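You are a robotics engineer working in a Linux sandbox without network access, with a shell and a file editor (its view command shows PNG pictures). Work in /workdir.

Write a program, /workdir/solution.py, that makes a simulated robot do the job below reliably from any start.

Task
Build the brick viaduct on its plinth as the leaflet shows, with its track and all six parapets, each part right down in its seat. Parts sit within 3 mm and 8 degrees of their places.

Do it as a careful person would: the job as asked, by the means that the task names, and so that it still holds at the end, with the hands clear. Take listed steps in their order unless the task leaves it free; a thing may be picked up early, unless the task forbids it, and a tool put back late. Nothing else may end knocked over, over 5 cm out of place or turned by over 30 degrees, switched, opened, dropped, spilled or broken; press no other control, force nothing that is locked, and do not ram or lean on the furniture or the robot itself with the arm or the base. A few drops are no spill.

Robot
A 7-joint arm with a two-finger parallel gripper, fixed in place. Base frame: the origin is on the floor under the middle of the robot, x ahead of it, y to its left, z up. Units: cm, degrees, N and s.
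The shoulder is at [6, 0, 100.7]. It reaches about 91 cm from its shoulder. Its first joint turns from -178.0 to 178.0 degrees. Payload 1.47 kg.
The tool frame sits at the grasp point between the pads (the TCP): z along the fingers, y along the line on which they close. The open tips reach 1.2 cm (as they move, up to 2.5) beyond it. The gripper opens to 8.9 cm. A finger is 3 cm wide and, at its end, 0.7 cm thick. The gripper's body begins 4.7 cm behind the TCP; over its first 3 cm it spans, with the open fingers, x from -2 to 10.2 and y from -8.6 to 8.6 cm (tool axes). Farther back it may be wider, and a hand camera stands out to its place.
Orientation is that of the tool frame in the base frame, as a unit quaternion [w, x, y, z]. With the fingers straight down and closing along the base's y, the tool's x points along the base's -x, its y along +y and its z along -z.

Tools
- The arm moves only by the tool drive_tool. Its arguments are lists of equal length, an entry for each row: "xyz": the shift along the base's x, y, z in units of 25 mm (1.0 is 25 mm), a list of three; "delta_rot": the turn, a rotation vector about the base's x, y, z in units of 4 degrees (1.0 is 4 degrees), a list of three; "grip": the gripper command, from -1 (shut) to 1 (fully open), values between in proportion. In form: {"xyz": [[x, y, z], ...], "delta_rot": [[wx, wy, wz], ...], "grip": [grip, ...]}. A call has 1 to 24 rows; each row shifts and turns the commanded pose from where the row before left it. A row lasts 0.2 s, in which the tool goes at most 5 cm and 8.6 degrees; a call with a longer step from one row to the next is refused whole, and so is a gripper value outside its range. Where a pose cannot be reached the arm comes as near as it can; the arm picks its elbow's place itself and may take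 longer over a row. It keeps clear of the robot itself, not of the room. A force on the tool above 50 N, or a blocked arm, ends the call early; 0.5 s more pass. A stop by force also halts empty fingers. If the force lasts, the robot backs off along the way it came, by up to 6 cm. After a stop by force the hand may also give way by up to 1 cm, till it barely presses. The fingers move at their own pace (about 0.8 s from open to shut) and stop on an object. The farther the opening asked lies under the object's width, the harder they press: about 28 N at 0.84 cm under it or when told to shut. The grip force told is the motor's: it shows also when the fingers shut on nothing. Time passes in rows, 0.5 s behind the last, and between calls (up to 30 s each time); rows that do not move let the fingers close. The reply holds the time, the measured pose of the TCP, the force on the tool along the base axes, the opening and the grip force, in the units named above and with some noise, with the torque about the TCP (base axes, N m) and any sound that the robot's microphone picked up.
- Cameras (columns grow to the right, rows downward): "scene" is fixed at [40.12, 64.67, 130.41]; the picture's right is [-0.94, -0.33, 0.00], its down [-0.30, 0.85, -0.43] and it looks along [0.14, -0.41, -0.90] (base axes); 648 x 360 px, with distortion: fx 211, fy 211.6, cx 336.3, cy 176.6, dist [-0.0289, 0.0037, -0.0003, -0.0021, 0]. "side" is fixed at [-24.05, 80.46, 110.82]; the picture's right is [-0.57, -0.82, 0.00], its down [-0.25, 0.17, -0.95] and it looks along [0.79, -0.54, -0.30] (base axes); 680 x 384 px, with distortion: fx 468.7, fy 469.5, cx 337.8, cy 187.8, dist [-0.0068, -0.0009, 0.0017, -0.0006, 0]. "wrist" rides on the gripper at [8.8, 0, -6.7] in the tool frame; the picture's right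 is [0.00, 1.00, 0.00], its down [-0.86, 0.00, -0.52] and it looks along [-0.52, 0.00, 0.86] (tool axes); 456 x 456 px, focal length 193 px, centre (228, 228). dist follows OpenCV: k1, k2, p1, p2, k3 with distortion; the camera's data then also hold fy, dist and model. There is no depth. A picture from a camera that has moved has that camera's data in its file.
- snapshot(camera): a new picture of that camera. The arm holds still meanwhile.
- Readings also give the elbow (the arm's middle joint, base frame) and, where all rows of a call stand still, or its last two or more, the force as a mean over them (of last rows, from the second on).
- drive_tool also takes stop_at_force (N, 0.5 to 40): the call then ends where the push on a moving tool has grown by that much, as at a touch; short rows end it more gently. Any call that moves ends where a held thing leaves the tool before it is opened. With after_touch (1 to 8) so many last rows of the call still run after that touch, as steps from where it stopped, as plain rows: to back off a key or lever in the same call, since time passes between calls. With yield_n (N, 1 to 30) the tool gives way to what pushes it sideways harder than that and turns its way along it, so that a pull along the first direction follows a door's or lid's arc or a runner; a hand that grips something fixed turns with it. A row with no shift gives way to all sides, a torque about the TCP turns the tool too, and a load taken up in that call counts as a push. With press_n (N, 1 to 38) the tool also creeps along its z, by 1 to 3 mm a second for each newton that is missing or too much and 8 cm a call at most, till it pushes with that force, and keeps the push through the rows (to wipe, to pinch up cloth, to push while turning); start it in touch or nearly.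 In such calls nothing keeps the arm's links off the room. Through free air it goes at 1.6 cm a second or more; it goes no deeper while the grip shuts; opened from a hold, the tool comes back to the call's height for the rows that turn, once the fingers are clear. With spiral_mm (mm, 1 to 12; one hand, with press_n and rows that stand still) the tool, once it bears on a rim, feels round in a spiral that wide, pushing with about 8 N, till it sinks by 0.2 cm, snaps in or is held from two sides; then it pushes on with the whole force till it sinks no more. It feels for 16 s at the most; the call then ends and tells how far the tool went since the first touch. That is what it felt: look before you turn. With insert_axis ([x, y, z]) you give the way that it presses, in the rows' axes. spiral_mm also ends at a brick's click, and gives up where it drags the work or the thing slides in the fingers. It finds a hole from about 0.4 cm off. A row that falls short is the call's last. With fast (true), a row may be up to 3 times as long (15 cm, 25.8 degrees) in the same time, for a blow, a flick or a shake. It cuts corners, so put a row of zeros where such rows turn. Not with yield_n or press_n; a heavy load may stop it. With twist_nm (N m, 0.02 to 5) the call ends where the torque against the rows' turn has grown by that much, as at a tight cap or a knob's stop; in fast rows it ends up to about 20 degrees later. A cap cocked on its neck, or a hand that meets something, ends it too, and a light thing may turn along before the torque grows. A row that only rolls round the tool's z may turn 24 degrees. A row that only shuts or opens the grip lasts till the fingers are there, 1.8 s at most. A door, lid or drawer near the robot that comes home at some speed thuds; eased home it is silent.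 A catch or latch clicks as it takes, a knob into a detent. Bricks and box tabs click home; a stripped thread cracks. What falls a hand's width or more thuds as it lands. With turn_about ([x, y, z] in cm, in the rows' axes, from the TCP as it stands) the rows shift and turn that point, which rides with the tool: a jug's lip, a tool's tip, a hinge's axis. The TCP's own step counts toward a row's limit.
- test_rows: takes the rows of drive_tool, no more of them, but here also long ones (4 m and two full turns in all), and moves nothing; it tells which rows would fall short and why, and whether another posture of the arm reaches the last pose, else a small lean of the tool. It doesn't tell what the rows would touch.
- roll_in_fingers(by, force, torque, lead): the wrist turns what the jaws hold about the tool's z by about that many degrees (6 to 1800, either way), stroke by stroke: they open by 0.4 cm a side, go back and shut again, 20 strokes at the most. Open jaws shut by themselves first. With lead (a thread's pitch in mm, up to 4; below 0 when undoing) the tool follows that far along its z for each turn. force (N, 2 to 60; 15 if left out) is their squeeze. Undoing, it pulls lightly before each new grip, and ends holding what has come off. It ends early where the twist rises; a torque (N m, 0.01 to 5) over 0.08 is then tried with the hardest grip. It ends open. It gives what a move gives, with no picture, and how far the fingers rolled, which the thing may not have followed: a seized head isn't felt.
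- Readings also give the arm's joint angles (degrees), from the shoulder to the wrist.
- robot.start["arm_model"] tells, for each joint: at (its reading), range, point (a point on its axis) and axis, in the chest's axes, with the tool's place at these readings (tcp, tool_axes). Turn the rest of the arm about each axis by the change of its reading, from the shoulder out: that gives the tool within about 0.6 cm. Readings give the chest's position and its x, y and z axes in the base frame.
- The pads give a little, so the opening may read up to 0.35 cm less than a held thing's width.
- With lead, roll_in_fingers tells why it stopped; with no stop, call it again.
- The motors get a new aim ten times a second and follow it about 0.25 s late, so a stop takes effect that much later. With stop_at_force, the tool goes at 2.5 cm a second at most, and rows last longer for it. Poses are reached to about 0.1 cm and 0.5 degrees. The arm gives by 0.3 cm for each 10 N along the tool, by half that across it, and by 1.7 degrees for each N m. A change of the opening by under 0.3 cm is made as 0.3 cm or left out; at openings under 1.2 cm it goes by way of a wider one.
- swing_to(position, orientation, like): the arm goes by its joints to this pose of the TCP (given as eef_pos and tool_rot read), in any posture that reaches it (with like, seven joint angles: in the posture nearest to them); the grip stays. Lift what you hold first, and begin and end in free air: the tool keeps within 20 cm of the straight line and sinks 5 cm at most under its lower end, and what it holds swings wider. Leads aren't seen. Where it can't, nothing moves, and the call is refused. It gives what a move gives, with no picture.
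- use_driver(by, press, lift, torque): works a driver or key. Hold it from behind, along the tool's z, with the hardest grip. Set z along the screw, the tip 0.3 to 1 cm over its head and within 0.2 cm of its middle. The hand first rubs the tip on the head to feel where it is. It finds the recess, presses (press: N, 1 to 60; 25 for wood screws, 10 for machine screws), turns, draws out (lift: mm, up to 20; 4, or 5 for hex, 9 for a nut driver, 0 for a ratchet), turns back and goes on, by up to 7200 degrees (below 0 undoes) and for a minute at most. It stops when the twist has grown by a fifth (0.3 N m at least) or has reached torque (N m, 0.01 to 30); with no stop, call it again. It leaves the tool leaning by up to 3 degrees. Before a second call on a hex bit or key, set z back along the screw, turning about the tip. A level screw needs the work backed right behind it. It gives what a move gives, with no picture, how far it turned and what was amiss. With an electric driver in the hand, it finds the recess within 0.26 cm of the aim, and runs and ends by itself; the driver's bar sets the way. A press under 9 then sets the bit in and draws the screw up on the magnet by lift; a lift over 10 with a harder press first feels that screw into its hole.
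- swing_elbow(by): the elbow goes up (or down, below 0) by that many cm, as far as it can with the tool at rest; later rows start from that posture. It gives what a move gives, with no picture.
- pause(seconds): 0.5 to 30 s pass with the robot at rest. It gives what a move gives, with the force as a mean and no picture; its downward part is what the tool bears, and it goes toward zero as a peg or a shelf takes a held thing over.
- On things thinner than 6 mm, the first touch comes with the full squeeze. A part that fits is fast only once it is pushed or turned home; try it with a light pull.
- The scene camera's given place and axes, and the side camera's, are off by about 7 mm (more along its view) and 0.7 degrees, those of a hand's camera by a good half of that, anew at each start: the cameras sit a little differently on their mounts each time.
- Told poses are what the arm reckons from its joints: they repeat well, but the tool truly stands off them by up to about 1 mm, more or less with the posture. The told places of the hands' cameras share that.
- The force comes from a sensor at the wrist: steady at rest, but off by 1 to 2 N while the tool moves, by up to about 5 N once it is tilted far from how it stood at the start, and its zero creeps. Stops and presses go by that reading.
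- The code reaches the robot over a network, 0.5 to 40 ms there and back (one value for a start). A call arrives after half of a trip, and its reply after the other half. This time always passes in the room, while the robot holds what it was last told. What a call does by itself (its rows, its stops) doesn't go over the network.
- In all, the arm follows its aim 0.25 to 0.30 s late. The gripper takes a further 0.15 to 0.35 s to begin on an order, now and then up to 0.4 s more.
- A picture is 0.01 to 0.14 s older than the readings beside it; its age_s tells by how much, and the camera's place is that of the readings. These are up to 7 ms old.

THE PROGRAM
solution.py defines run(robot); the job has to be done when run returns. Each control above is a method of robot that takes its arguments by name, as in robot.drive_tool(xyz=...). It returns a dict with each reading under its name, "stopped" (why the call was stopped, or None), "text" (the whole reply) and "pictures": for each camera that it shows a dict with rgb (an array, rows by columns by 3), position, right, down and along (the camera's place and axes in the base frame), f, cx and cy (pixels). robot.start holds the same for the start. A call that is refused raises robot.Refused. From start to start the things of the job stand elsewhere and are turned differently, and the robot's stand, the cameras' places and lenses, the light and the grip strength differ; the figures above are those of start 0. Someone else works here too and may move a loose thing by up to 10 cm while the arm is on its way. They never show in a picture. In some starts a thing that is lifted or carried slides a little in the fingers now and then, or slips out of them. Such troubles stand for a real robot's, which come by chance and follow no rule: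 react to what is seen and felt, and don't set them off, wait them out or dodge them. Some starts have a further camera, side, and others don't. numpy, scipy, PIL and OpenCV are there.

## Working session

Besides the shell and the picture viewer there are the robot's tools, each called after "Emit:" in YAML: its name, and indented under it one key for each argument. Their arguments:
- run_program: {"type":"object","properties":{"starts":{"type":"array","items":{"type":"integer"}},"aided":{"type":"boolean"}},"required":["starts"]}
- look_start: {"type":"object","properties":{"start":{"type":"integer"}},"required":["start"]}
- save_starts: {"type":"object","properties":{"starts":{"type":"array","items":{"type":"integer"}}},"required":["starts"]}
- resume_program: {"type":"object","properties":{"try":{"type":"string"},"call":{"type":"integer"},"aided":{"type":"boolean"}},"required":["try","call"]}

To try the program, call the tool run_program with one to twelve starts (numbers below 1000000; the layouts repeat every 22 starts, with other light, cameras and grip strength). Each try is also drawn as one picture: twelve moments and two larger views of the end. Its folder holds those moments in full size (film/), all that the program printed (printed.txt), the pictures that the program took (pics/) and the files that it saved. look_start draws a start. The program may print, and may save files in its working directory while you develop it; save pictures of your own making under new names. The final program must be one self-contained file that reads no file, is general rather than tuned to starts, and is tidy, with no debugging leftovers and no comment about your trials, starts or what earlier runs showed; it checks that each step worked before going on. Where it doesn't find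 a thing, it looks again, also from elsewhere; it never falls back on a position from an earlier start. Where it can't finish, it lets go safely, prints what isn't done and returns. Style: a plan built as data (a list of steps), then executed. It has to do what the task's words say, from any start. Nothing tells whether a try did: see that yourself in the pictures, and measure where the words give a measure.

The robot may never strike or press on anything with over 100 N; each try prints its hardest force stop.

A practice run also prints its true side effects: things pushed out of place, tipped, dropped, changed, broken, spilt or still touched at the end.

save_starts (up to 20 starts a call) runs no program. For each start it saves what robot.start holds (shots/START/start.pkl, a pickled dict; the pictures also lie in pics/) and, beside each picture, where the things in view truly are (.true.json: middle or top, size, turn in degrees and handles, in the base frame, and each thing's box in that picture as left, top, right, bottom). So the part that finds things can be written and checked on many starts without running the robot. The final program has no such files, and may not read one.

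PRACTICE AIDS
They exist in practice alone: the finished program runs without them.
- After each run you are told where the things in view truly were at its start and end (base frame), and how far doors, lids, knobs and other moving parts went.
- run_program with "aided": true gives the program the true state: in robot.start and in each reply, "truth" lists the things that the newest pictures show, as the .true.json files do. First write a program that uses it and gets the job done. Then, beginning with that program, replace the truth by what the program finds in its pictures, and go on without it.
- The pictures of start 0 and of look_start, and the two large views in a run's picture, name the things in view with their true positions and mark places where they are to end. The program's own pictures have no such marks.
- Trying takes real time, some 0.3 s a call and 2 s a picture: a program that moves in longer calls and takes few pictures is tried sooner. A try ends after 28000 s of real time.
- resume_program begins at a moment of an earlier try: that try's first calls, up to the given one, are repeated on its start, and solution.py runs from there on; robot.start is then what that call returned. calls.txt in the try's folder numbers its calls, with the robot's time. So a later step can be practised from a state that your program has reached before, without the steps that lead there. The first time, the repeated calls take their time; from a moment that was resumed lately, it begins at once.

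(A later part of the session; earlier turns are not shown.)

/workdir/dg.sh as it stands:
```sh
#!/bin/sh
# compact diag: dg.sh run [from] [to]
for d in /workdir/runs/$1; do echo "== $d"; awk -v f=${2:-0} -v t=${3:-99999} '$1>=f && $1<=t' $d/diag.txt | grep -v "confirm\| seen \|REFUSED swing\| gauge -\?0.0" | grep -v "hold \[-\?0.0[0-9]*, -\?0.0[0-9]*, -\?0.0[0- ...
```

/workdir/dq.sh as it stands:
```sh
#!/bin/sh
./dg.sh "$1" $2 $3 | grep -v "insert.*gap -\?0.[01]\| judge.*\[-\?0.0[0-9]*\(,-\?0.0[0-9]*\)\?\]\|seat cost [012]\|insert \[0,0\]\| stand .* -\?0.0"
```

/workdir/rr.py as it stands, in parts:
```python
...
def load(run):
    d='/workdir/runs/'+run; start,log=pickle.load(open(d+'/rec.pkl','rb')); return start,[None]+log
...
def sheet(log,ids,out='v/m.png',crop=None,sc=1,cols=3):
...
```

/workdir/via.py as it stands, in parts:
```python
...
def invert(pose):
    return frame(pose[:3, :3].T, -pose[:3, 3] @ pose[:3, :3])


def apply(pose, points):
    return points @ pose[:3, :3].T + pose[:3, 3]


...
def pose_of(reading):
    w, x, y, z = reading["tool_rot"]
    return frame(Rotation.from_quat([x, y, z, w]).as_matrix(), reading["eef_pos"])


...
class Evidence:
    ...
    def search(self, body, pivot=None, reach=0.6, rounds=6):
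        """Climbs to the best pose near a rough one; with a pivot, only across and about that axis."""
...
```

```bash
cd /workdir && python rr.py 032_start17 786-815 994-1012; python - <<'E'
import rr
st,log=rr.load('032_start17')
rr.sheet(log,[788,792,797,836,840,845],sc=1)
E
cat exp6.py
```

```text
786 drive d[0.0, 0.0, -1.4] n12 g0.00 2.5 t1251 [48.98, 24.71, 92.0] w 0.0 22.1 F [0.6, -0.5, -0.4] stopped in row 11: the force o 
787 drive d[0.0, 0.0, 3.0] n1 g0.00  t1252 [48.93, 24.65, 94.98] w 0.0 22.8 F [0.4, -0.1, -1.0]  
788 drive d[0.0, 0.0, 0.0] n1 g8.89  t1254 [48.95, 24.65, 95.01] w 8.88 0.1 F [0.4, -0.3, -0.9]  
789 swing  t1256 [31.43, 29.72, 92.79] w 8.88 0.0 F [0.8, -0.5, -1.0]  
790 drive d[0.0, 0.0, -8.0] n3 g8.89  t1257 [31.49, 29.68, 84.83] w 8.88 0.1 F [1.0, -0.3, -0.7]  
791 snapshot
792 swing  t1263 [39.16, 15.63, 84.4] w 8.88 0.0 F [0.3, -0.3, -0.9]  
793 snapshot
794 swing  t1264 [48.67, 13.97, 86.77] w 8.88 0.0 F [0.4, -0.4, -0.9]  
795 snapshot
796 swing  t1267 [40.62, 25.42, 90.61] w 8.88 0.2 F [0.5, -0.5, -1.0]  
797 snapshot
798 drive d[0.0, 0.0, 0.0] n1 g0.00  t1276 [40.62, 25.4, 90.6] w 0.0 22.6 F [0.6, -0.6, -1.1]  
799 drive d[0.0, 0.0, 4.19] n2 g0.00  t1277 [40.53, 25.4, 94.83] w 0.0 23.2 F [0.5, -0.5, -0.7]  
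800 swing  t1278 [46.11, 21.6, 94.82] w 0.0 22.4 F [0.9, -0.3, -0.7]  
801 drive d[0.0, 0.0, -12.0] n4 g0.00  t1280 [46.15, 21.62, 82.8] w 0.0 22.6 F [0.8, -0.5, -1.1]  
802 drive d[0.0, 0.0, -2.0] n7 g0.00 2.5 t1282 [46.07, 21.6, 80.73] w 0.0 22.7 F [0.6, -0.4, -0.7]  
803 drive d[0.0, 0.0, -2.0] n17 g0.00 2.5 t1286 [46.02, 21.63, 79.18] w 0.0 22.6 F [0.6, -0.5, -0.7] stopped in row 16: the force o 
804 drive d[0.0, 0.0, -0.1] n1 g0.00  t1287 [46.02, 21.62, 79.17] w 0.0 22.2 F [0.4, -0.8, 1.4]  
805 drive d[-7.5, 0.0, -0.0] n15 g0.00 15 t1290 [38.8, 21.69, 77.34] w 0.0 22.6 F [4.2, -0.5, 4.1]  
806 drive d[0.0, 0.0, 5.0] n2 g0.00  t1291 [38.56, 21.63, 82.06] w 0.0 22.9 F [0.7, -0.5, -0.7]  
807 drive d[0.0, 0.0, 0.0] n1 g8.89  t1293 [38.53, 21.59, 82.07] w 8.88 0.1 F [0.8, -0.5, -0.9]  
808 drive d[0.0, 0.0, 6.0] n2 g8.89  t1294 [38.55, 21.64, 88.05] w 8.88 0.0 F [0.8, -0.4, -0.7]  
809 swing  t1298 [28.32, 32.12, 90.06] w 8.88 0.0 F [0.7, -0.5, -1.0]  
810 drive d[0.0, 0.0, -5.63] n2 g8.89  t1299 [28.32, 32.08, 84.38] w 8.88 0.0 F [0.8, -0.3, -1.0]  
811 snapshot
812 drive d[0.0, 0.0, 4.0] n2 g8.89  t1300 [28.29, 32.1, 88.41] w 8.88 0.1 F [0.9, -0.5, -0.7]  
813 swing  t1302 [36.12, 23.93, 88.66] w 8.88 0.1 F [0.6, -0.6, -1.1]  
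814 snapshot
815 swing  t1306 [38.59, 19.11, 88.62] w 8.88 0.1 F [0.9, -0.7, -0.9]  

994 snapshot
995 drive d[0.0, 0.0, 0.0] n1 g0.00  t1610 [42.82, 14.16, 84.44] w 0.0 20.9 F [1.0, -0.8, -0.6]  
996 drive d[0.0, 0.0, 10.89] n4 g0.00  t1611 [42.79, 14.18, 95.34] w 0.0 20.9 F [0.9, -0.8, -0.6]  
997 swing  t1615 [45.17, 25.08, 95.3] w 0.0 20.8 F [0.9, -0.7, -0.7]  
998 drive d[0.0, 0.0, -12.0] n4 g0.00  t1616 [45.19, 25.07, 83.35] w 0.0 20.9 F [1.0, -0.6, -0.4]  
999 drive d[0.0, 0.0, -1.4] n12 g0.00 2.5 t1620 [45.22, 25.08, 81.9] w 0.0 21.3 F [1.1, -0.7, -0.3]  
1000 drive d[0.0, 0.0, 9.0] n3 g0.00  t1621 [45.12, 25.05, 90.83] w 0.0 21.2 F [0.8, -1.2, -0.6]  
1001 drive d[0.0, 0.0, 0.0] n1 g8.89  t1622 [45.22, 25.06, 90.89] w 8.88 0.1 F [1.0, -0.7, -0.9]  
1002 drive d[0.0, 0.0, 1.91] n1 g8.89  t1623 [45.17, 25.07, 92.72] w 8.88 0.0 F [0.9, -0.7, -0.5]  
1003 swing  t1626 [31.64, 29.85, 92.8] w 8.88 0.0 F [1.2, -0.9, -0.9]  
1004 drive d[0.0, 0.0, -8.0] n3 g8.89  t1627 [31.58, 29.85, 84.81] w 8.88 0.0 F [1.0, -0.8, -0.6]  
1005 snapshot
1006 swing  t1633 [39.33, 15.84, 84.39] w 8.88 0.2 F [0.9, -0.8, -0.6]  
1007 snapshot
1008 swing  t1635 [48.81, 14.12, 86.8] w 8.88 0.1 F [0.7, -1.0, -0.9]  
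1009 snapshot
1010 drive d[0.0, 0.0, 4.0] n2 g8.89  t1636 [48.83, 14.04, 90.83] w 8.88 0.0 F [0.8, -0.9, -0.8]  
1011 swing  t1638 [40.77, 25.61, 90.65] w 8.88 0.1 F [1.0, -0.9, -0.6]  
1012 snapshot

"""recovery practice: a track left off its place in the channel, parapets toppled inward"""
import numpy as np
def main(via,rec):
    from types import SimpleNamespace as NS
    V=NS(**vars(via)); g=np.random.default_rng(int(rec.start['pictures']['wrist']['rgb'].sum())); insert=via.Builder.insert; done=set()
    par=set(g.choice([s.name for s in via.PLAN if s.kind=='parapet'],3,replace=False))
    def ins(self,step,goal):
        if step.name not in done and step.name in par:
            done.add(step.name); h=self.hand; S=self.world.site[:3,:3]
            if step.kind=='track': pose=via.shift(S@(g.uniform(0.3,1.6),0,0.9))@goal
            else:
                s=np.sign(step.place[1,3]); pose=via.shift(S@(g.uniform(-0.6,0.6),-s*g.uniform(0,0.4),0.9))@via.about(goal[:3,3],via.spin(S[:,0],s*18))@goal
            h.travel(via.shift(0,0,1.5)@pose@via.invert(h.held.pose),self.world.obstacles()); h.nudge(0,0,-1.5,step=0.4,touch=3)
            lost=h.load; h.grip(h.reading['width']+(0.7 if step.kind=='track' else 3)); rec.note('DROP over seat',step.name); raise via.Setback('the %s has left the fingers'%step.kind,lost)
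        return insert(self,step,goal)
    via.Builder.insert=ins
    via.run(rec)
```

View /workdir/v/m.png

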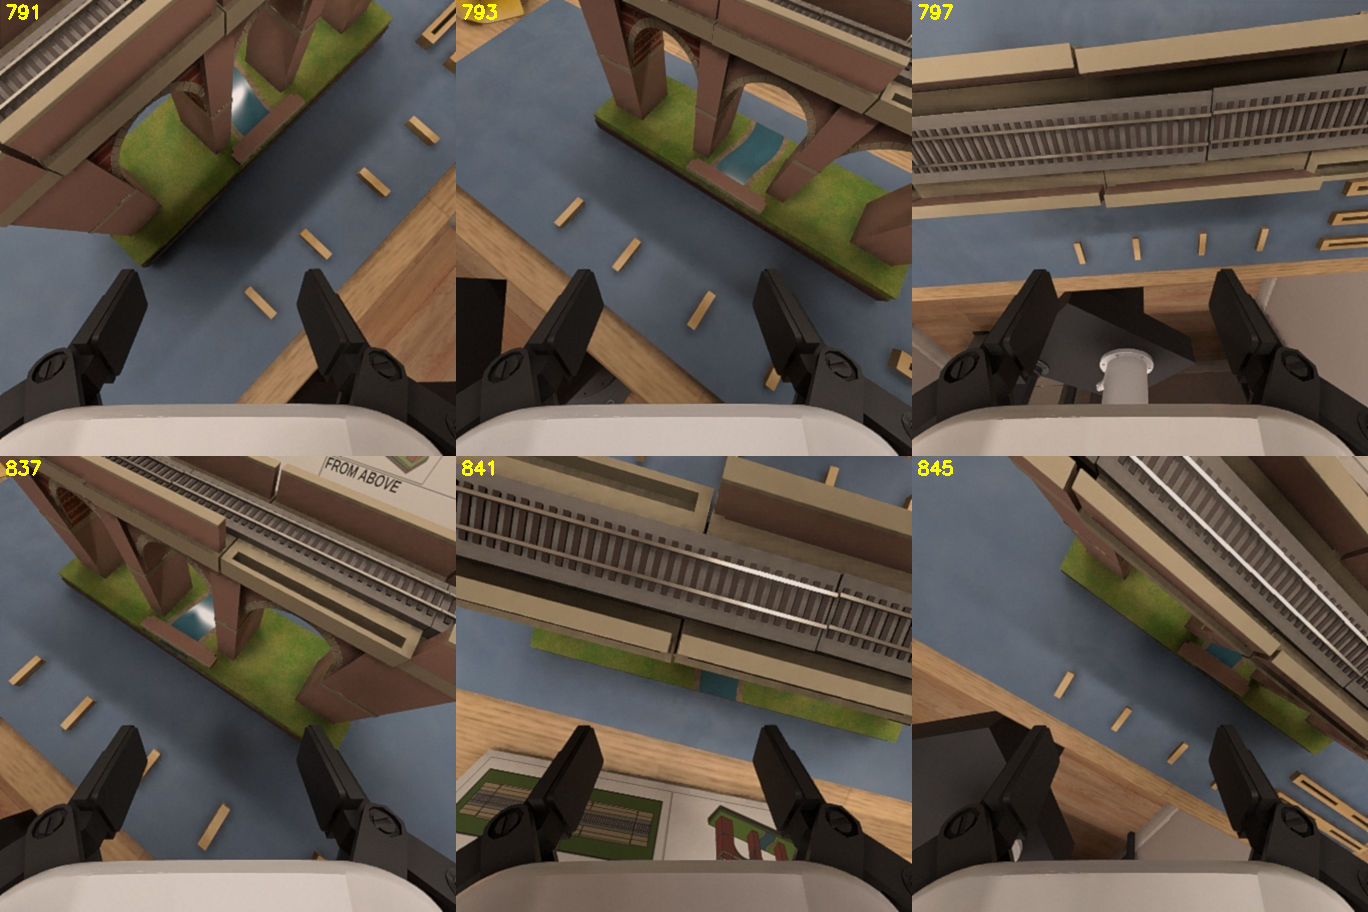

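```bash
cd /workdir && cat src/a_geom.py; cat q12.py | head -60; cat ed.py
```

```text
"""Builds the brick viaduct: finds each part, turns it upright if need be, seats it, checks it.

Lengths are in cm. A pose is a 4x4 matrix in the base frame. The "site" is the frame of the kit's
board: its origin lies on the board under the plinth's middle, x runs along the viaduct, y away
from the robot and z up. A part's frame has its origin in the middle of its foot.
"""
import contextlib
import functools
import itertools
from collections import Counter, namedtuple

import cv2
import numpy as np
from scipy.spatial.transform import Rotation

cv2.setNumThreads(1)
RANDOM = np.random.default_rng(0)

# ------------------------------------------------------------------------------------ geometry

X, Y, Z = np.eye(3)
CORNERS = np.array(list(itertools.product((0, 1), repeat=3)))


def frame(rotation=np.eye(3), position=(0, 0, 0)):
    pose = np.eye(4)
    pose[:3, :3], pose[:3, 3] = rotation, position
    return pose


def shift(*offset):
    return frame(position=np.ravel(offset))


def spin(axis, degrees=1.0):
    return frame(cv2.Rodrigues(np.radians(np.asarray(axis, float) * degrees))[0])


def invert(pose):
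    return frame(pose[:3, :3].T, -pose[:3, 3] @ pose[:3, :3])


def apply(pose, points):
    return points @ pose[:3, :3].T + pose[:3, 3]


def about(point, motion):
    """The motion, carried out about a point instead of the origin."""
    return shift(point) @ motion @ shift(-np.asarray(point))


def unit(vector):
    return vector / (np.linalg.norm(vector, axis=-1, keepdims=True) + 1e-12)


def turn_between(start, end):
    """The rotation vector, in degrees, that takes one pose's orientation to the other's."""
    return np.degrees(Rotation.from_matrix(end[:3, :3] @ start[:3, :3].T).as_rotvec())


def tilt_of(direction):
    return np.degrees(np.arccos(np.clip(direction[2], -1, 1)))


def aligning(source, target):
    """The least turn that takes one direction to another."""
    axis = np.cross(source, target)
    return spin(unit(axis), np.degrees(np.arctan2(np.linalg.norm(axis), source @ target)))


def box_corners(boxes):
    return boxes[..., :1, :] + CORNERS * (boxes[..., 1:, :] - boxes[..., :1, :])


def within(boxes, points):
    return ((points[:, None] > boxes[:, 0]) & (points[:, None] < boxes[:, 1])).all(2)


def hidden(boxes, points, eye):
    """Which of the points the boxes hide from the eye."""
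    ray = eye - points
    ray[np.abs(ray) < 1e-9] = 1e-9
    enter, leave = 0.0, 1.0
    for axis in range(3):
        low, high = ((boxes[:, side, axis, None] - points[:, axis]) / ray[:, axis] for side in (0, 1))
        enter = np.maximum(enter, np.minimum(low, high))
        leave = np.minimum(leave, np.maximum(low, high))
    return (leave > enter).any(0)


def solids(boxes, poses):
    """Boxes put at poses, as rows of middle, half sizes and the three axes."""
    poses = np.reshape(poses, (-1, 4, 4))
    rows = np.empty((len(poses), len(boxes), 5, 3))
    rows[:, :, 0] = np.einsum("pij,bj->pbi", poses[:, :3, :3], boxes.mean(1)) + poses[:, None, :3, 3]
    rows[:, :, 1] = (boxes[:, 1] - boxes[:, 0]) / 2
    rows[:, :, 2:] = poses[:, None, :3, :3].transpose(0, 1, 3, 2)
    return rows.reshape(-1, 5, 3)


def clearance(these, those, enough=3.0):
    """The least gap between two sets of solids, by separating axes; below zero they overlap."""
    def bounds(rows, margin):
        extent = np.einsum("na,nai->in", rows[:, 1], np.abs(rows[:, 2:])) + margin
        return np.ascontiguousarray([rows[:, 0].T - extent, rows[:, 0].T + extent])

    def gap_along(axes):
        gap = np.abs(axes @ (a[:, 0] - b[:, 0])[..., None])
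        for rows in (a, b):
            gap -= np.abs(axes @ rows[:, 2:].transpose(0, 2, 1)) @ rows[:, 1, :, None]
        return gap[..., 0]

    (low, high), (other_low, other_high) = bounds(these, enough)[..., None], bounds(those, 0)[:, :, None]
    i, j = np.nonzero(((low < other_high) & (high > other_low)).all(0))
    a, b = these[i], those[j]
    gaps = gap_along(np.concatenate([a[:, 2:], b[:, 2:]], 1)).max(1)
    a, b, gaps = (rows[gaps < enough] for rows in (a, b, gaps))
    if not len(gaps):
        return enough
    crossed = np.cross(a[:, 2:, None], b[:, None, 2:]).reshape(-1, 9, 3)
    skew = np.where(np.linalg.norm(crossed, axis=2) > 1e-3, gap_along(unit(crossed)), -np.inf)
    return min(enough, np.maximum(gaps, skew.max(1)).min())


def free_fall(these, those, limit):
    """How far the first solids can sink before they meet the others, up to about the limit."""
    these, fall = these.copy(), 0.0
    while fall < limit and (gap := clearance(these, those)) > 0.003:
        these[:, 0, 2] -= gap
        fall += gap
    return fall


"""replay reviews: q12.py run call..."""
from q6 import *
import via
def loc(w,b):
    l=invert(w.site)@b.pose; return '%s(%.2f,%.2f,%.2f y%.0f t%.0f)'%(b.kind[:3],*apply(l,b.shape.middle),np.degrees(np.arctan2(l[1,0],l[0,0])),tilt_of(l[:3,2]))
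def replay(run,call,verbose=True):
    st,plans,rev=pickle.load(open(f'runs/{run}/states.pkl','rb'))
    w0,V0,_,_=review(run,min(rev)); L=Body(LEAFLET,spot_leaflet(w0.site,V0,w0.palette))
    w,V,a,sus=review(run,call); w.leaflet=L; before=list(w.loose)
    via.DEBUG=(lambda what,*a: isinstance(what,str) or print('   confirm',loc(w,a[0]),np.round(what.quality(a[0]),2))) if verbose else None
    t=time.time(); w.review(V,a,sus); via.DEBUG=None
    new=[b for b in w.loose if b not in before]
    print(run,call,'missing',w.missing(),'doubt',w.doubted,[loc(w,b) for b in new],'%.0fs'%(time.time()-t)); return w,V,new
def show(w,t):
    if t is None: return None
    if isinstance(t,(Drag,Push)): return loc(w,t.body)+' drag %s t%d'%((t.move@w.site[:3,:3]).round(1)[:2],tilt_of(-t.tool[:3,2]))
    return loc(w,t.body)+' -> '+('seat' if t.seats else loc(w,t.body.at(t.goal)))+' cost %.1f w%.1f o%.1f t%d sq%d'%(t.cost,t.grasp.width,t.opening,tilt_of(-(t.body.pose@t.grasp.pose)[:3,2]),t.grasp.square)
if __name__=='__main__':
    for c in sys.argv[2:]:
        w,V,new=replay(sys.argv[1],int(c))
        for b in new:
            step=next((s for s in w.open_steps() if s.kind==b.kind),None)
            if step: print('  plan',show(w,Planner(w).choose(b,w.site@step.place,FITS[b.kind].proud)))
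def sub(f,a,b):
    f='/workdir/src/'+f; s=open(f).read(); assert s.count(a)==1,(f,a,s.count(a)); open(f,'w').write(s.replace(a,b))
def between(f,a,b,new):
    """replace from the start of a up to the start of b"""
    f='/workdir/src/'+f; s=open(f).read(); assert s.count(a)==1,(f,a,s.count(a)); i=s.index(a); j=s.index(b,i+1) if b else len(s); open(f,'w').write(s[:i]+new+s[j:])
```

```bash
cd /workdir && python rr.py 032_start6 890-906; ./dq.sh 032_start6 | cut -c1-150 | head -70
```

```text
890 swing  t1403 [75.33, 0.34, 85.24] w 8.87 0.0 F [-0.3, 0.0, 0.2]  
891 snapshot
892 swing  t1406 [76.44, 5.33, 85.28] w 8.87 0.0 F [0.2, 0.0, 0.7]  
893 snapshot
894 drive d[0.0, 0.0, 0.0] n1 g2.55  t1410 [76.42, 5.31, 85.32] w 2.57 0.1 F [0.1, 0.2, 0.5]  
895 swing  t1414 [73.77, 2.6, 80.39] w 2.57 0.0 F [-0.2, -0.1, 0.0]  
896 snapshot
897 drive d[0.03, -0.04, -0.01] n1 g2.55  t1415 [73.84, 2.59, 80.41] w 2.57 0.2 F [0.0, 0.1, 0.4]  
898 drive d[1.36, 1.62, -3.0] n10 g2.55 5 t1417 [75.24, 4.16, 77.46] w 2.57 0.2 F [-0.2, -0.1, 0.3]  
899 drive d[0.0, 0.0, -0.94] n8 g2.55 2.5 t1419 [75.28, 4.16, 76.92] w 2.57 0.0 F [0.0, -0.3, 0.8] stopped in row 8: the force on 
900 drive d[0.0, 0.0, 0.14] n1 g2.55  t1420 [75.26, 4.15, 77.04] w 2.57 0.0 F [0.0, -0.1, 0.5]  
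901 drive d[0.0, 0.0, 0.0] n1 g0.40  t1422 [75.31, 4.11, 77.41] w 0.31 0.1 F [0.0, -0.1, 1.1] stopped in row 1: the force on 
902 drive d[-1.36, -1.62, 3.4] n4 g0.40  t1423 [73.91, 2.46, 80.78] w 0.31 0.1 F [-0.1, -0.2, 0.3]  
903 drive d[0.0, 0.0, 0.0] n1 g8.89  t1425 [73.97, 2.53, 80.74] w 8.87 0.0 F [-0.1, -0.2, 0.4]  
904 swing  t1430 [71.97, 4.58, 85.3] w 8.87 0.1 F [-0.2, 0.1, 0.6]  
905 snapshot
906 swing  t1436 [72.34, 2.13, 85.26] w 8.87 0.0 F [-0.2, 0.3, 0.4]  

== /workdir/runs/032_start6
 179 294 hold [0.0,-0.02,0.48] [-0.0,-0.7,0.0] [0.71,0.92,0.97,0.91,0.86] e[-0.0,0.0,0.09] t0
 250 401 hold [0.04,-0.01,0.18] [0.1,-0.4,-0.1] [1.04,0.97,1.02,0.96,0.7] e[0.05,-0.0,0.12] t0
 258 411 insert [0,1] gap 0.48 seat [0.0,0.1]
 291 452 insert [1,0] gap 1.29 seat [0.02,0.02]
 295 455 insert [2,0] gap 1.92 seat [0.02,0.03]
 300 460 insert [3,0] gap 0.79 seat [0.0,0.02]
 304 462 insert [4,0] gap 1.91 seat [-0.02,0.02]
 309 467 insert [5,0] gap 0.78 seat [0.03,0.01]
 313 470 insert [6,0] gap 1.88 seat [0.03,0.02]
 318 474 insert [7,0] gap 0.81 seat [0.02,0.03]
 319 475 !! the right deck does not go into its seat
 485 736 DROP over seat far middle parapet
 485 736 !! the parapet has left the fingers
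 496 752 P par(0.3,1.78,13.66 y-3 t78) par(-33.00,-7.00,4.39 y-150 t90) cost 8.0 w1.7 o3.5 t22>70 sq1
 504 769 !! the fingers missed the parapet
 515 791 P par(0.4,1.86,13.58 y2 t76) par(-33.00,-7.00,4.39 y-150 t90) cost 10.6 w1.7 o2.9 t24>70 sq1
 521 804 gauge 0.1
 614 956 DROP over seat far right parapet
 614 956 !! the parapet has left the fingers
 630 982 rub 0.43
 682 1068 DROP over seat near left parapet
 682 1068 !! the parapet has left the fingers
 693 1080 P par(-9.5,-1.51,13.68 y-2 t76) par(-27.00,-14.50,4.39 y90 t90) cost 8.3 w1.7 o3.5 t23>70 sq1
 765 1198 P par(-27.0,-14.48,4.39 y-35 t90) par(-27.00,-14.50,0.85 y150 t0) cost 5.6 w0.6 o2.4 t46>44 sq1
 830 1305 P par(-33.0,-6.96,4.39 y72 t90) par(-33.00,-14.50,4.39 y-33 t90) cost 11.5 w0.6 o2.4 t0>0 sq1
 857 1348 P par(-33.0,-14.38,4.39 y-83 t90) seat cost 6.4 w0.6 o2.4 t58>32 sq1
 869 1374 hold [0.14,0.0,0.01] [0.0,-0.0,-0.1] [0.98,0.8,0.83,0.75,0.56,0.91] e[0.17,0.04,-0.02] t0
 893 1406 P par(45.3,-4.22,-0.91 y81 t90) par(-33.00,-7.00,4.39 y30 t90) cost 13.6 w1.9 o2.6 t32>59 sq0
 901 1422 STOP stopped in row 1: the force on the tool passed its limit at 50 N (the readings are from after the stop); the c
 901 1422 !! the fingers missed the parapet
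 911 1441 P par(46.4,-4.11,-0.91 y84 t90) par(-33.00,-7.00,4.39 y30 t90) cost 9.0 w1.7 o3.5 t20>70 sq1
 945 1500 P par(-33.0,-6.98,4.39 y-148 t90) par(-33.00,-14.50,4.39 y107 t90) cost 11.4 w0.6 o2.4 t0>0 sq1
 971 1546 P par(-33.0,-14.58,4.39 y63 t90) seat cost 6.4 w0.6 o2.4 t58>32 sq1
1026 1639 !! the viaduct is built
```

```bash
cd /workdir && awk '$1>=244 && $1<=400' runs/032_start6/diag.txt | grep -v "confirm\| seen \|REFUSED" | sed 's/, /,/g; s/  */ /g' | cut -c1-170; python - <<'E'
import rr
st,log=rr.load('032_start6')
rr.sheet(log,[283,288,297,306],sc=1.4,cols=2)
E
```

```text
 250 401 hold [0.04,-0.01,0.18] [0.1,-0.4,-0.1] [1.04,0.97,1.02,0.96,0.7] e[0.05,-0.0,0.12] t0
 253 406 insert [0,0] gap 0.46 seat [-0.02,0.1]
 255 406 hold [-0.03,-0.0,0.09] [0.0,0.4,-0.0] [1.11,0.96,1.01,0.94,0.77] e[0.03,0.07,-0.03] t1
 258 411 insert [0,1] gap 0.48 seat [0.0,0.1]
 260 412 hold [-0.01,0.0,0.02] [-0.0,0.0,0.0] [1.11,0.96,1.01,0.87,0.77] e[-0.0,-0.04,0.0] t0
 263 417 insert [0,2] gap 0.04 seat [-0.01,0.11]
 271 427 judge dec(-9.05,0.11,12.55 y-0 t0) 0 [-0.01] e[-0.04,-0.01,-0.03] t0
 271 427 PLAN right deck dec(-21.98,-13.98,0.60 y90 t0) seat cost 1.8 w5.6 o7.4 t0>0 sq1
 275 433 sight [-0.02,0.0,0.0] 0.82 e[0.01,0.04,0.02] t0
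 283 446 hold [-0.0,-0.01,-0.01] [0.0,0.0,0.1] [1.17,1.02,1.07,1.02,0.82] e[0.04,0.03,-0.02] t0
 286 448 insert [0,0] gap 1.88 seat [0.02,0.0]
 288 449 hold [0.0,-0.0,-0.0] [0.0,0.0,0.0] [1.17,1.03,1.08,1.02,0.82] e[0.0,0.0,0.03] t0
 291 452 insert [1,0] gap 1.29 seat [0.02,0.02]
 293 453 hold [0.0,-0.0,-0.0] [0.0,0.0,-0.0] [1.17,1.03,1.07,1.02,0.82] e[0.03,0.01,-0.04] t0
 295 455 insert [2,0] gap 1.92 seat [0.02,0.03]
 297 456 hold [0.0,0.0,-0.0] [0.0,0.0,-0.0] [1.17,1.03,1.08,1.02,0.82] e[-0.01,0.01,-0.03] t0
 300 460 insert [3,0] gap 0.79 seat [0.0,0.02]
 302 460 hold [0.0,0.0,0.0] [0.0,0.0,-0.0] [1.18,1.03,1.07,0.89,0.82] e[0.01,-0.05,-0.06] t0
 304 462 insert [4,0] gap 1.91 seat [-0.02,0.02]
 306 463 hold [-0.0,-0.0,0.0] [0.0,-0.0,-0.0] [1.16,1.02,1.06,1.01,0.82] e[0.07,-0.07,-0.04] t0
 309 467 insert [5,0] gap 0.78 seat [0.03,0.01]
 311 468 hold [-0.0,0.0,-0.0] [-0.0,-0.0,-0.0] [1.18,1.03,1.08,1.03,0.82] e[0.05,-0.08,-0.05] t0
 313 470 insert [6,0] gap 1.88 seat [0.03,0.02]
 315 470 hold [-0.0,-0.0,0.0] [-0.0,-0.0,-0.0] [1.17,1.02,1.07,1.01,0.82] e[0.05,-0.0,0.02] t0
 318 474 insert [7,0] gap 0.81 seat [0.02,0.03]
 319 475 !! the right deck does not go into its seat
 321 476 hold [0.0,0.0,0.0] [-0.0,0.0,-0.0] [1.16,1.02,1.06,0.89,0.82] e[0.08,-0.09,0.04] t0
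 326 485 hold [-0.01,-0.0,0.01] [-0.0,-0.1,-0.0] [1.19,1.09,1.04,0.77,0.83] e[0.06,-0.01,0.02] t0
 329 490 stand dec(-33.04,-14.46,0.61 y120 t0) 0.01
 354 534 judge arc(8.97,0.03,9.95 y-0 t0) 0 [-0.01] e[0.02,0.04,-0.04] t0
 358 540 judge dec(-0.00,0.10,12.55 y-0 t0) 0 [-0.01] e[0.03,0.04,-0.03] t0
 362 547 judge dec(-9.05,0.11,12.55 y-0 t0) 0 [-0.01] e[-0.04,-0.01,-0.03] t0
 362 547 PLAN right deck dec(-33.03,-14.44,0.61 y120 t0) seat cost 1.8 w5.6 o7.4 t0>0 sq1
 366 553 sight [-0.01,-0.03,0.01] 0.83 e[0.03,0.0,0.03] t0
 374 566 hold [0.01,-0.01,-0.0] [0.0,0.0,-0.1] [1.16,1.02,1.07,1.01,0.81] e[-0.03,-0.02,-0.0] t0
 377 571 insert [0,0] gap 0.0 seat [0.02,0.03]
 385 581 judge dec(9.04,0.04,12.55 y180 t0) 0 [-0.01] e[0.02,-0.02,-0.03] t0
 385 581 PLAN left track tra(-8.50,-15.45,1.08 y-0 t0) seat cost 2.6 w2.5 o4.3 t0>0 sq1
 389 588 sight [-0.05,-0.04,0.01] 0.76 e[-0.0,-0.01,-0.0] t0
 393 595 gauge 0.03
 400 604 hold [-0.02,-0.01,-0.01] [-0.0,-0.1,-0.1] [1.21,1.01,1.05,0.95,0.89] e[0.09,0.04,0.0] t0
```

View /workdir/v/m.png

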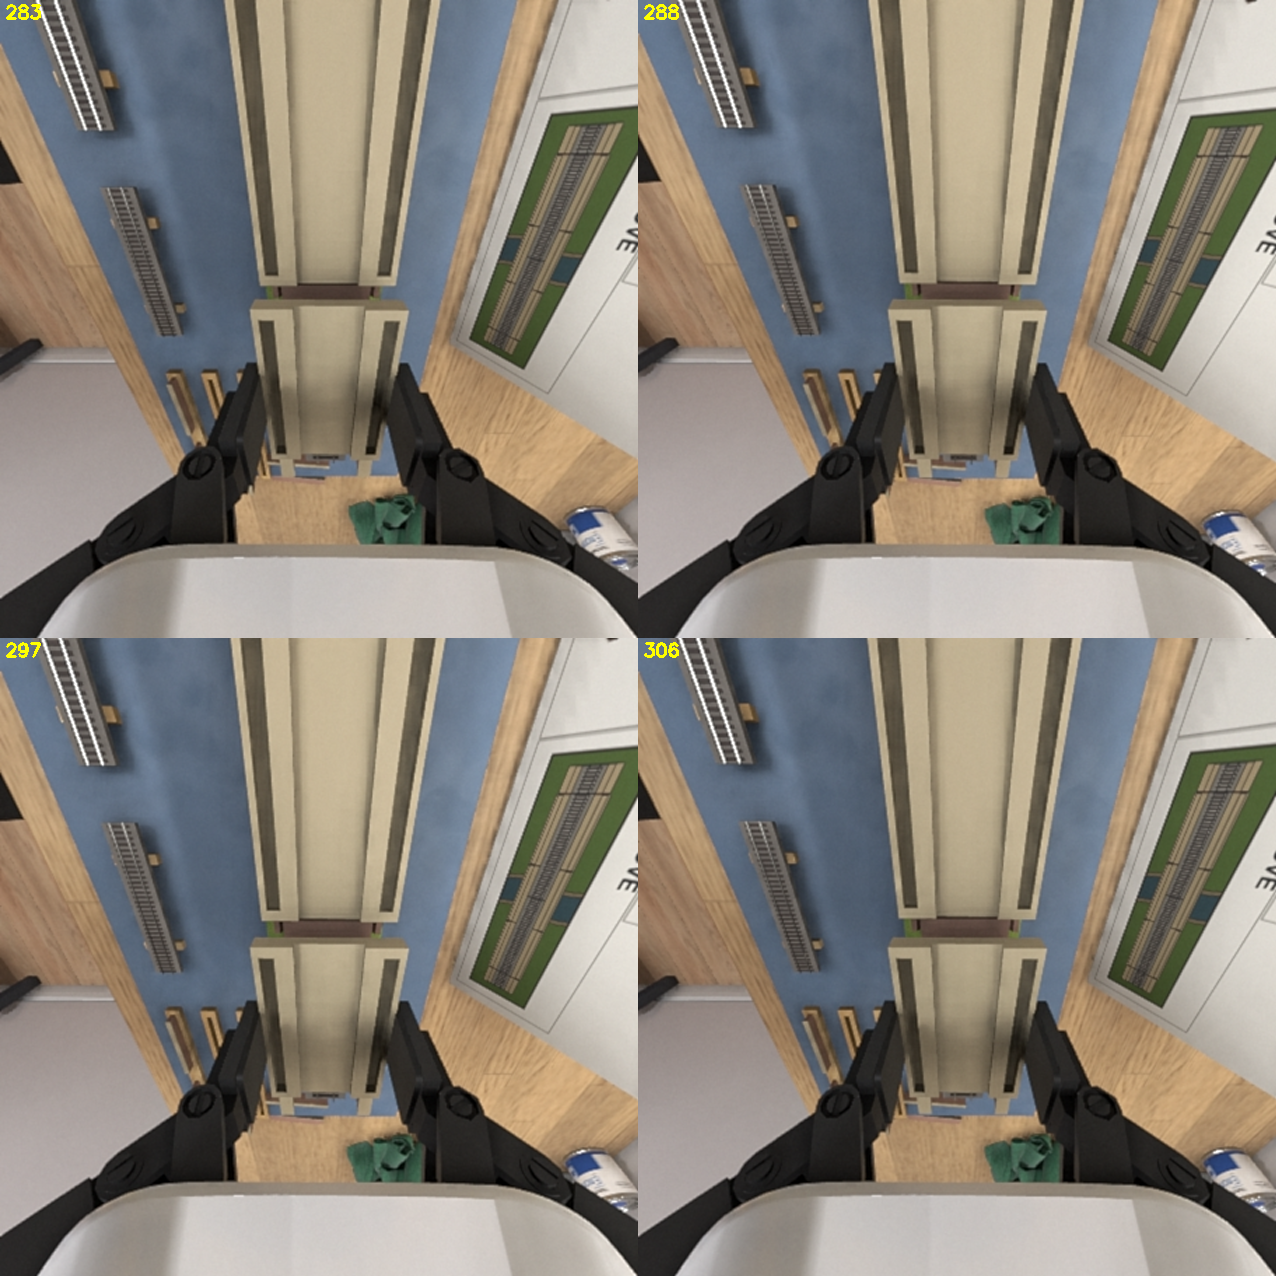

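```bash
cd /workdir && python - <<'E'
import glob,re
for d in sorted(glob.glob('runs/0[12]*')+glob.glob('runs/03*')):
    try: L=open(d+'/diag.txt').read().split('\n')
    except: continue
    try: src=open(d+'/via_used.py').read()
    except: src=''
    m=re.search(r'Step\("right deck", "deck", shift\(([\d.]+)',src)
    out=[];cur=None
    for l in L:
        if 'PLAN' in l:
            p=l.split('PLAN ')[1]
            cur='L' if p.startswith('left deck') else 'R' if p.startswith('right deck') else None
            if cur and 'seat' in p: out.append('|'+cur)
        elif cur and ' insert ' in l:
            g=re.search(r'gap (\S+)',l); out.append(g.group(1)[:4])
        elif cur and ' judge dec' in l:
            e=re.search(r'dec\((\S+?),',l); ee=re.search(r'e\[(\S+?),',l)
            out.append('@%s/%s'%(e.group(1),ee.group(1) if ee else '')); cur=None
    if out: print(d[5:],m and m.group(1),' '.join(out))
E
grep -n "def note_insert\|'insert'" -A8 devrun.py | head -40
```

```text
013_start10 None |L 0.4 0.02 @-8.94/ |R 0.82 0.83 0.83 0.04 @9.01/
013_start8 None |L 0.05 @-9.04/ |R 0.01 @9.09/
015_start10 9.04 |L |L |L |L |L |L |L
015_start14 9.04 |L |L |L |L |L |L |L
015_start6 9.04 |L |L 0.02 @-8.96/0.07 |R |R |R |R
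015_start8 9.04 |L |L |L |L |L |L |L
016_start10 9.04 |L 0.03 @-9.06/-0.07 |R 0.05 @9.03/-0.09
016_start14 9.04 |L 0.42 0.46 0.5 0.05 @-9.03/0.04 |R 0.41 0.09 @9.14/0.11
016_start6 9.04 |L 0.04 @-9.07/0.02
016_start8 9.04 |L 0.01 @-9.07/-0.02 |R |R 0.02 @9.06/0.02
018_start12 9.04 |L 0.3 -0.0 @-9.02/-0.0 |R -0.0 @8.93/-0.08
018_start15 9.04 |L 0.05 @-9.12/0.02 |R 0.04 @9.14/0.1
018_start19 9.04 |L 0.04 @-9.13/0.0 |R 0.07 @9.04/0.07
018_start3 9.04 |L 0.05 @-9.06/0.06 |R 0.03 @9.07/0.09
021_start24 9.04 |L -0.0 @-9.00/0.05 |R 0.02 @9.05/0.0
021_start26 9.04 |L 0.02 @-9.06/0.02 |R 0.01 @9.14/0.12
021_start42 9.04 |L 0.34 0.05 @-9.06/-0.04 |R 0.04 @9.12/0.03
024_start110 9.04 |L 0.03 @-9.04/-0.01 |R 0.07 @9.03/0.03
024_start111 9.04 |L 0.0 @-8.97/0.05 |R 1.91 1.88 1.89 -0.0 @8.92/0.05
024_start123 9.04 |L 0.01 @-9.05/0.03 |R |R 1.9 1.9 1.89 1.9 1.93 1.94 |R |R -0.0 @9.10/0.15
025_start11 9.04 |L |L |L 0.51 0.02 @-9.05/0.0 |R 0.01 @9.08/-0.04
025_start16 9.04 |L @-0.02/-0.1 |L 0.08 @-9.14/-0.1 |R 0.54 1.87 1.89 1.85 0.06 @8.87/-0.12
025_start5 9.04 |L 0.03 @-9.13/-0.07
025_start7 9.04 |L 0.01 @-9.09/-0.04 |R 0.01 @8.98/-0.0
026_start0 9.04 |L -0.0 @-9.05/0.02 |R -0.0 @9.08/0.04
026_start122 9.04 |L 0.01 @-9.03/0.01 |R 0.49 0.52 0.49 1.91 -0.0 @9.07/-0.0
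026_start14 9.04 |L 0.04 @-9.07/-0.1 |R |R 0.06 @8.98/-0.04
026_start17 9.04 |L 0.0 @-9.00/-0.06 |R -0.0 @9.09/0.06
026_start5 9.04 |L 0.03 @-9.01/0.05 |R 0.06 @9.10/0.05
026_start6 9.04 |L -0.0 @-9.00/0.01 |R 0.01 @9.10/0.08
026_start8 9.04 |L 0.04 @-9.05/0.01 |R 0.04 @9.08/0.04
026_start9 9.04 |L 0.02 @-9.04/-0.01 |R 0.02 @9.02/0.01
027_start110 9.04 |L 0.01 @-8.96/0.07 |R |R 0.08 @9.09/0.09
027_start119 9.04 |L -0.0 @-9.00/0.02 |R 0.02 @9.06/-0.02
027_start18 9.04 |L 0.0 @-9.08/0.02 |R 0.43 0.47 0.01 @9.05/0.05
027_start21 9.04 |L 0.02 @-9.05/0.04 |R 0.01 @9.03/0.02
029_start110 9.04 |L |L 0.04 @-9.02/-0.06 |R 0.03 @9.06/0.06
029_start119 9.04 |L -0.0 @-9.05/-0.04 |R -0.0 @9.06/0.03
029_start18 9.04 |L 0.03 @-9.04/-0.01
029_start21 9.04 |L 0.01 @-9.06/0.04 |R |R -0.0 @9.07/0.07
031_start122 9.04 |L 0.03 @-9.08/0.02 |R 0.01 @9.07/-0.0
031_start17 9.04 |L |L 0.01 @-9.02/0.06 |R -0.0 @9.05/0.02
031_start201 9.04 |L 0.02 @-9.07/0.03 |R 0.52 0.51 0.51 0.51 0.32 1.94 1.91 1.92 1.91 1.9 0.03 @9.03/0.03
031_start6 9.04 |L 0.31 0.47 0.01 @-9.02/-0.0 |R |R 0.01 @9.09/0.07
032_start122 9.01 |L -0.0 @-8.95/0.08 |R 0.01 @9.03/-0.04
032_start17 9.01 |L 0.02 @-8.98/-0.05 |R 0.01 @9.07/0.04
032_start201 9.01 |L 0.79 0.8 0.82 0.02 @-9.09/0.01 |R 0.06 @9.04/0.04
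032_start6 9.01 |L 0.46 0.48 0.04 @-9.05/-0.04 |R 1.88 1.29 1.92 0.79 1.91 0.78 1.88 0.81 @-0.00/0.03 |R 0.0 @9.04/0.02
40:        elif what=='insert': rec.note('  insert',a[1],'gap',r(a[2]),'seat',r((via.invert(B['b'].world.site@a[0].place)@a[4])[:2,3]))
41-        elif what=='judge': rec.note('  judge',loc(a[1]),r(a[2]),r(a[3]),err(a[1]))
42-        elif what=='plan':
43-            w=B['b'].world; rec.plans[rec.n]=dict(state(w),step=a[0].name,body=(a[1].kind,a[1].pose))
44-            t=a[2]
45-            if isinstance(t,(via.Drag,via.Push)): rec.note('PLAN',a[0].name,loc(t.body),'drag',r(t.move@w.site[:3,:3],1)[:2],'t%.0f'%via.tilt_of(-t.tool[:3,2])); return
46-            a=(a[0],t.body if t else a[1]); rec.note('PLAN',a[0].name,loc(a[1]),t and '%s cost %.1f w%.1f o%.1f t%.0f>%.0f sq%d'%('seat' if t.seats else loc(a[1].at(t.goal)),t.cost,t.grasp.width,t.opening,via.tilt_of(-(a[1].pose@t.grasp.pose)[:3,2]),via.tilt_of(-(t.goal@t.grasp.pose)[:3,2]),t.grasp.square))
47-        else: rec.note(what,*[loc(x) if hasattr(x,'kind') and hasattr(x,'pose') else x for x in a])
48-    via.DEBUG=dbg; rec.plans={}; rec.reviews={}
```

```bash
cd /workdir && python - <<'E'
from q12 import *
import rr
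st,log=rr.load('032_start6')
_,plans,rev=pickle.load(open('runs/032_start6/states.pkl','rb'))
site=plans[271]['site']
for c in (286,291,295,300,304,309,313,318,377):
    o=log[c][2]; p=invert(site)@pose_of(o); print(c,p[:3,3].round(2),'yaw %.2f'%np.degrees(np.arctan2(p[1,0],p[0,0])),'tilt',np.degrees(p[:2,2]).round(2),o['wrist_force'],o['ft_torque'])
for c in (283,288,297,306,374):
    o=log[c][2]
    for t in o['truth']:
        if isinstance(t,dict):
            pos=t.get('middle') or t.get('top')
            l=apply(invert(site),np.array(pos))
            if abs(l[0])<17 and abs(l[1])<3 and l[0]>-2: print(c,{k:v for k,v in t.items() if k in('name','turn','size','lean','tilt')},l.round(2))
E
```

```text
286 [ 9.15  0.   16.39] yaw 179.51 tilt [0.21 0.09] [-0.2, 0.3, 0.8] [-0.06, -0.06, 0.0]
291 [9.15e+00 1.00e-02 1.58e+01] yaw -179.98 tilt [-0.21 -0.09] [-0.2, 0.2, 1.0] [-0.06, 0.01, 0.0]
295 [ 9.24  0.05 16.43] yaw -179.98 tilt [-0.21 -0.09] [-0.3, 0.4, 0.9] [-0.09, -0.02, -0.01]
300 [ 8.95  0.07 15.3 ] yaw -179.98 tilt [-0.32 -0.13] [-0.2, 0.3, 1.2] [-0.03, 0.01, 0.0]
304 [ 9.27  0.02 16.42] yaw -179.98 tilt [-0.21 -0.09] [-0.1, 0.1, 0.7] [-0.06, -0.04, 0.0]
309 [ 8.83  0.05 15.29] yaw -179.98 tilt [-0.32 -0.13] [-0.1, 0.3, 1.2] [-0.04, 0.01, -0.01]
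313 [ 9.44  0.   16.39] yaw -179.98 tilt [ 0.15 -0.06] [0.0, 0.5, 0.7] [-0.1, 0.0, -0.01]
318 [ 8.69  0.1  15.32] yaw -179.98 tilt [0.11 0.04] [0.1, 0.6, 1.4] [-0.07, 0.04, -0.01]
377 [ 9.    0.08 14.51] yaw 179.51 tilt [0. 0.] [0.0, 0.2, 0.8] [-0.05, 0.01, 0.0]Traceback (most recent call last):
  File "<stdin>", line 13, in <module>
  File "/workdir/via.py", line 44, in apply
    return points @ pose[:3, :3].T + pose[:3, 3]
           ~~~~~~~^~~~~~~~~~~~~~~~
ValueError: matmul: Input operand 0 does not have enough dimensions (has 0, gufunc core with signature (n?,k),(k,m?)->(n?,m?) requires 1)
```

```bash
cd /workdir && python - <<'E'
from q12 import *
import rr
np.set_printoptions(suppress=True)
st,log=rr.load('032_start6')
_,plans,rev=pickle.load(open('runs/032_start6/states.pkl','rb'))
site=plans[271]['site']
for c in list(range(280,302))+list(range(371,378)):
    n,k,o=log[c]
    if n=='snapshot': print(c,n); continue
    if isinstance(o,str): continue
    p=invert(site)@pose_of(o); print(c,n[:5],(np.sum(k['xyz'],0)*2.5@site[:3,:3]).round(2) if n=='drive_tool' else apply(invert(site),np.array(k['position'])).round(2),'->',p[:3,3].round(2),o['joint angles'])
print(log[283][2]['truth'][:3])
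E
```

```text
280 drive [-0. -0. 16.] -> [-22.   -13.97  20.15] [68.5, 0.2, 4.3, 119.0, -0.2, 60.8, 27.7]
281 swing [ 9.03  0.02 19.52] -> [ 9.    0.01 19.55] [34.1, 18.1, 1.6, 97.0, -0.7, 64.8, -98.6]
282 drive [ 0.  0. -3.] -> [ 9.01  0.03 16.53] [33.9, 19.7, 1.8, 99.8, -0.9, 60.5, -98.4]
283 snapshot
284 drive [ 0.03 -0.01 -0.01] -> [ 9.    0.05 16.58] [33.9, 19.6, 1.8, 99.8, -0.9, 60.5, -98.4]
285 drive [ 0.06 -0.04 -0.07] -> [ 9.14 -0.03 16.45] [33.8, 19.6, 1.8, 100.0, -0.9, 60.3, -98.6]
286 drive [ 0.    0.   -0.93] -> [ 9.15  0.   16.39] [33.8, 19.7, 1.8, 100.0, -1.0, 60.2, -98.5]
287 drive [-0.   -0.    0.12] -> [ 9.13  0.01 16.48] [33.5, 19.8, 2.0, 99.7, -0.5, 60.6, -99.4]
288 snapshot
289 drive [-0.06  0.05 -0.  ] -> [ 9.    0.05 16.49] [33.6, 19.9, 2.0, 99.5, -0.6, 60.7, -99.2]
290 drive [ 0.06 -0.02  0.02] -> [ 9.14  0.03 16.46] [33.5, 19.8, 2.0, 99.7, -0.5, 60.6, -99.4]
291 drive [ 0.    0.   -1.02] -> [ 9.15  0.01 15.8 ] [33.4, 20.2, 2.1, 100.2, -0.6, 59.7, -99.3]
292 drive [-0.   -0.    0.71] -> [ 9.15  0.01 16.51] [33.3, 19.7, 2.2, 99.7, -0.6, 60.7, -99.3]
293 snapshot
294 drive [ 0.06  0.03 -0.  ] -> [ 9.14 -0.   16.49] [33.3, 19.8, 2.2, 99.7, -0.6, 60.7, -99.3]
295 drive [ 0.  0. -1.] -> [ 9.24  0.05 16.43] [33.2, 20.0, 2.2, 99.6, -0.7, 60.6, -99.4]
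296 drive [-0.   -0.    0.08] -> [ 9.12  0.02 16.51] [33.3, 19.8, 2.2, 99.7, -0.6, 60.7, -99.3]
297 snapshot
298 drive [-0.25 -0.01 -0.  ] -> [ 8.91  0.05 16.49] [33.4, 19.8, 2.3, 99.6, -0.7, 60.7, -99.0]
299 drive [ 0.  0. -1.] -> [ 8.92  0.03 15.52] [33.3, 20.4, 2.4, 100.5, -0.7, 59.2, -99.0]
300 drive [ 0.   0.  -1.4] -> [ 8.95  0.07 15.3 ] [33.2, 20.6, 2.5, 100.6, -0.7, 59.0, -99.1]
301 drive [-0.   -0.    1.21] -> [ 8.93  0.02 16.49] [33.2, 19.8, 2.6, 99.8, -0.7, 60.6, -99.0]
371 drive [-0. -0. 16.] -> [-33.02 -14.5   20.11] [78.8, 10.8, 5.4, 105.9, -1.3, 63.4, 9.8]
372 swing [ 8.98  0.03 20.02] -> [ 8.98  0.03 20.08] [34.0, 18.0, 1.7, 96.3, -0.5, 65.7, -98.7]
373 drive [ 0.    0.   -3.52] -> [ 8.98  0.05 16.54] [33.8, 19.7, 1.9, 99.8, -0.7, 60.5, -98.5]
374 snapshot
375 drive [ 0.04  0.01 -0.  ] -> [ 8.98  0.03 16.52] [33.8, 19.7, 1.9, 99.9, -0.7, 60.4, -98.5]
376 drive [ 0.  0. -1.] -> [ 9.01  0.05 15.53] [33.7, 20.2, 2.0, 100.7, -0.8, 59.0, -98.5]
377 drive [ 0.   0.  -1.4] -> [ 9.    0.08 14.51] [33.7, 21.0, 2.0, 101.3, -0.9, 57.7, -98.4]
[{'name': 'viaduct abutment', 'centre': [55.5, 28.7, 83.0], 'size': [4.0, 5.2, 12.9], 'yaw': 135.0, 'tilt': 0, 'foot_top_z': [76.6, 89.5]}, {'name': 'viaduct pier', 'centre': [42.1, 42.1, 82.0], 'size': [2.0, 4.9, 10.9], 'yaw': -45.0, 'tilt': 0, 'foot_top_z': [76.6, 87.5]}, {'name': 'viaduct track', 'centre': [28.3, 33.9, 76.3], 'size': [13.5, 2.5, 0.8], 'yaw': -45.0, 'tilt': 0, 'foot_top_z': [75.9, 76.7]}]
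```

```bash
cd /workdir && python - <<'E'
from q12 import *
import rr
np.set_printoptions(suppress=True)
rows=[]
for run in ('032_start6','032_start122','032_start201','031_start17','029_start110','029_start21'):
    st,log=rr.load(run); aim=None; prev=None
    for c in range(1,len(log)):
        n,k,o=log[c]
        if n=='snapshot' or isinstance(o,str): continue
        p=np.array(o['eef_pos'])
        if n=='swing_to': aim=np.array(k['position']); prev=None; continue
        if aim is None: continue
        d=np.sum(k['xyz'],0)*2.5; aim=aim+d
        if o['stopped'] or 'press_n' in k: aim=None; prev=None; continue
        if np.linalg.norm(d)>0:
            e=(p-aim)[:2]
            if prev is not None and np.linalg.norm(d[:2])<0.01 and d[2]<-0.5 and 'stop_at_force' in k: rows.append(np.r_[prev,e])
            prev=e
r=np.array(rows); print(len(r),'sd',r.std(0).round(3),'mean',r.mean(0).round(3),'corr',np.corrcoef(r[:,0],r[:,2])[0,1].round(2),np.corrcoef(r[:,1],r[:,3])[0,1].round(2),'max',np.abs(r).max(0))
E
```

```text
276 sd [0.03  0.031 0.053 0.028] mean [0.006 0.004 0.007 0.002] corr 0.15 0.26 max [0.12766936 0.18718827 0.76264738 0.09350367]
```

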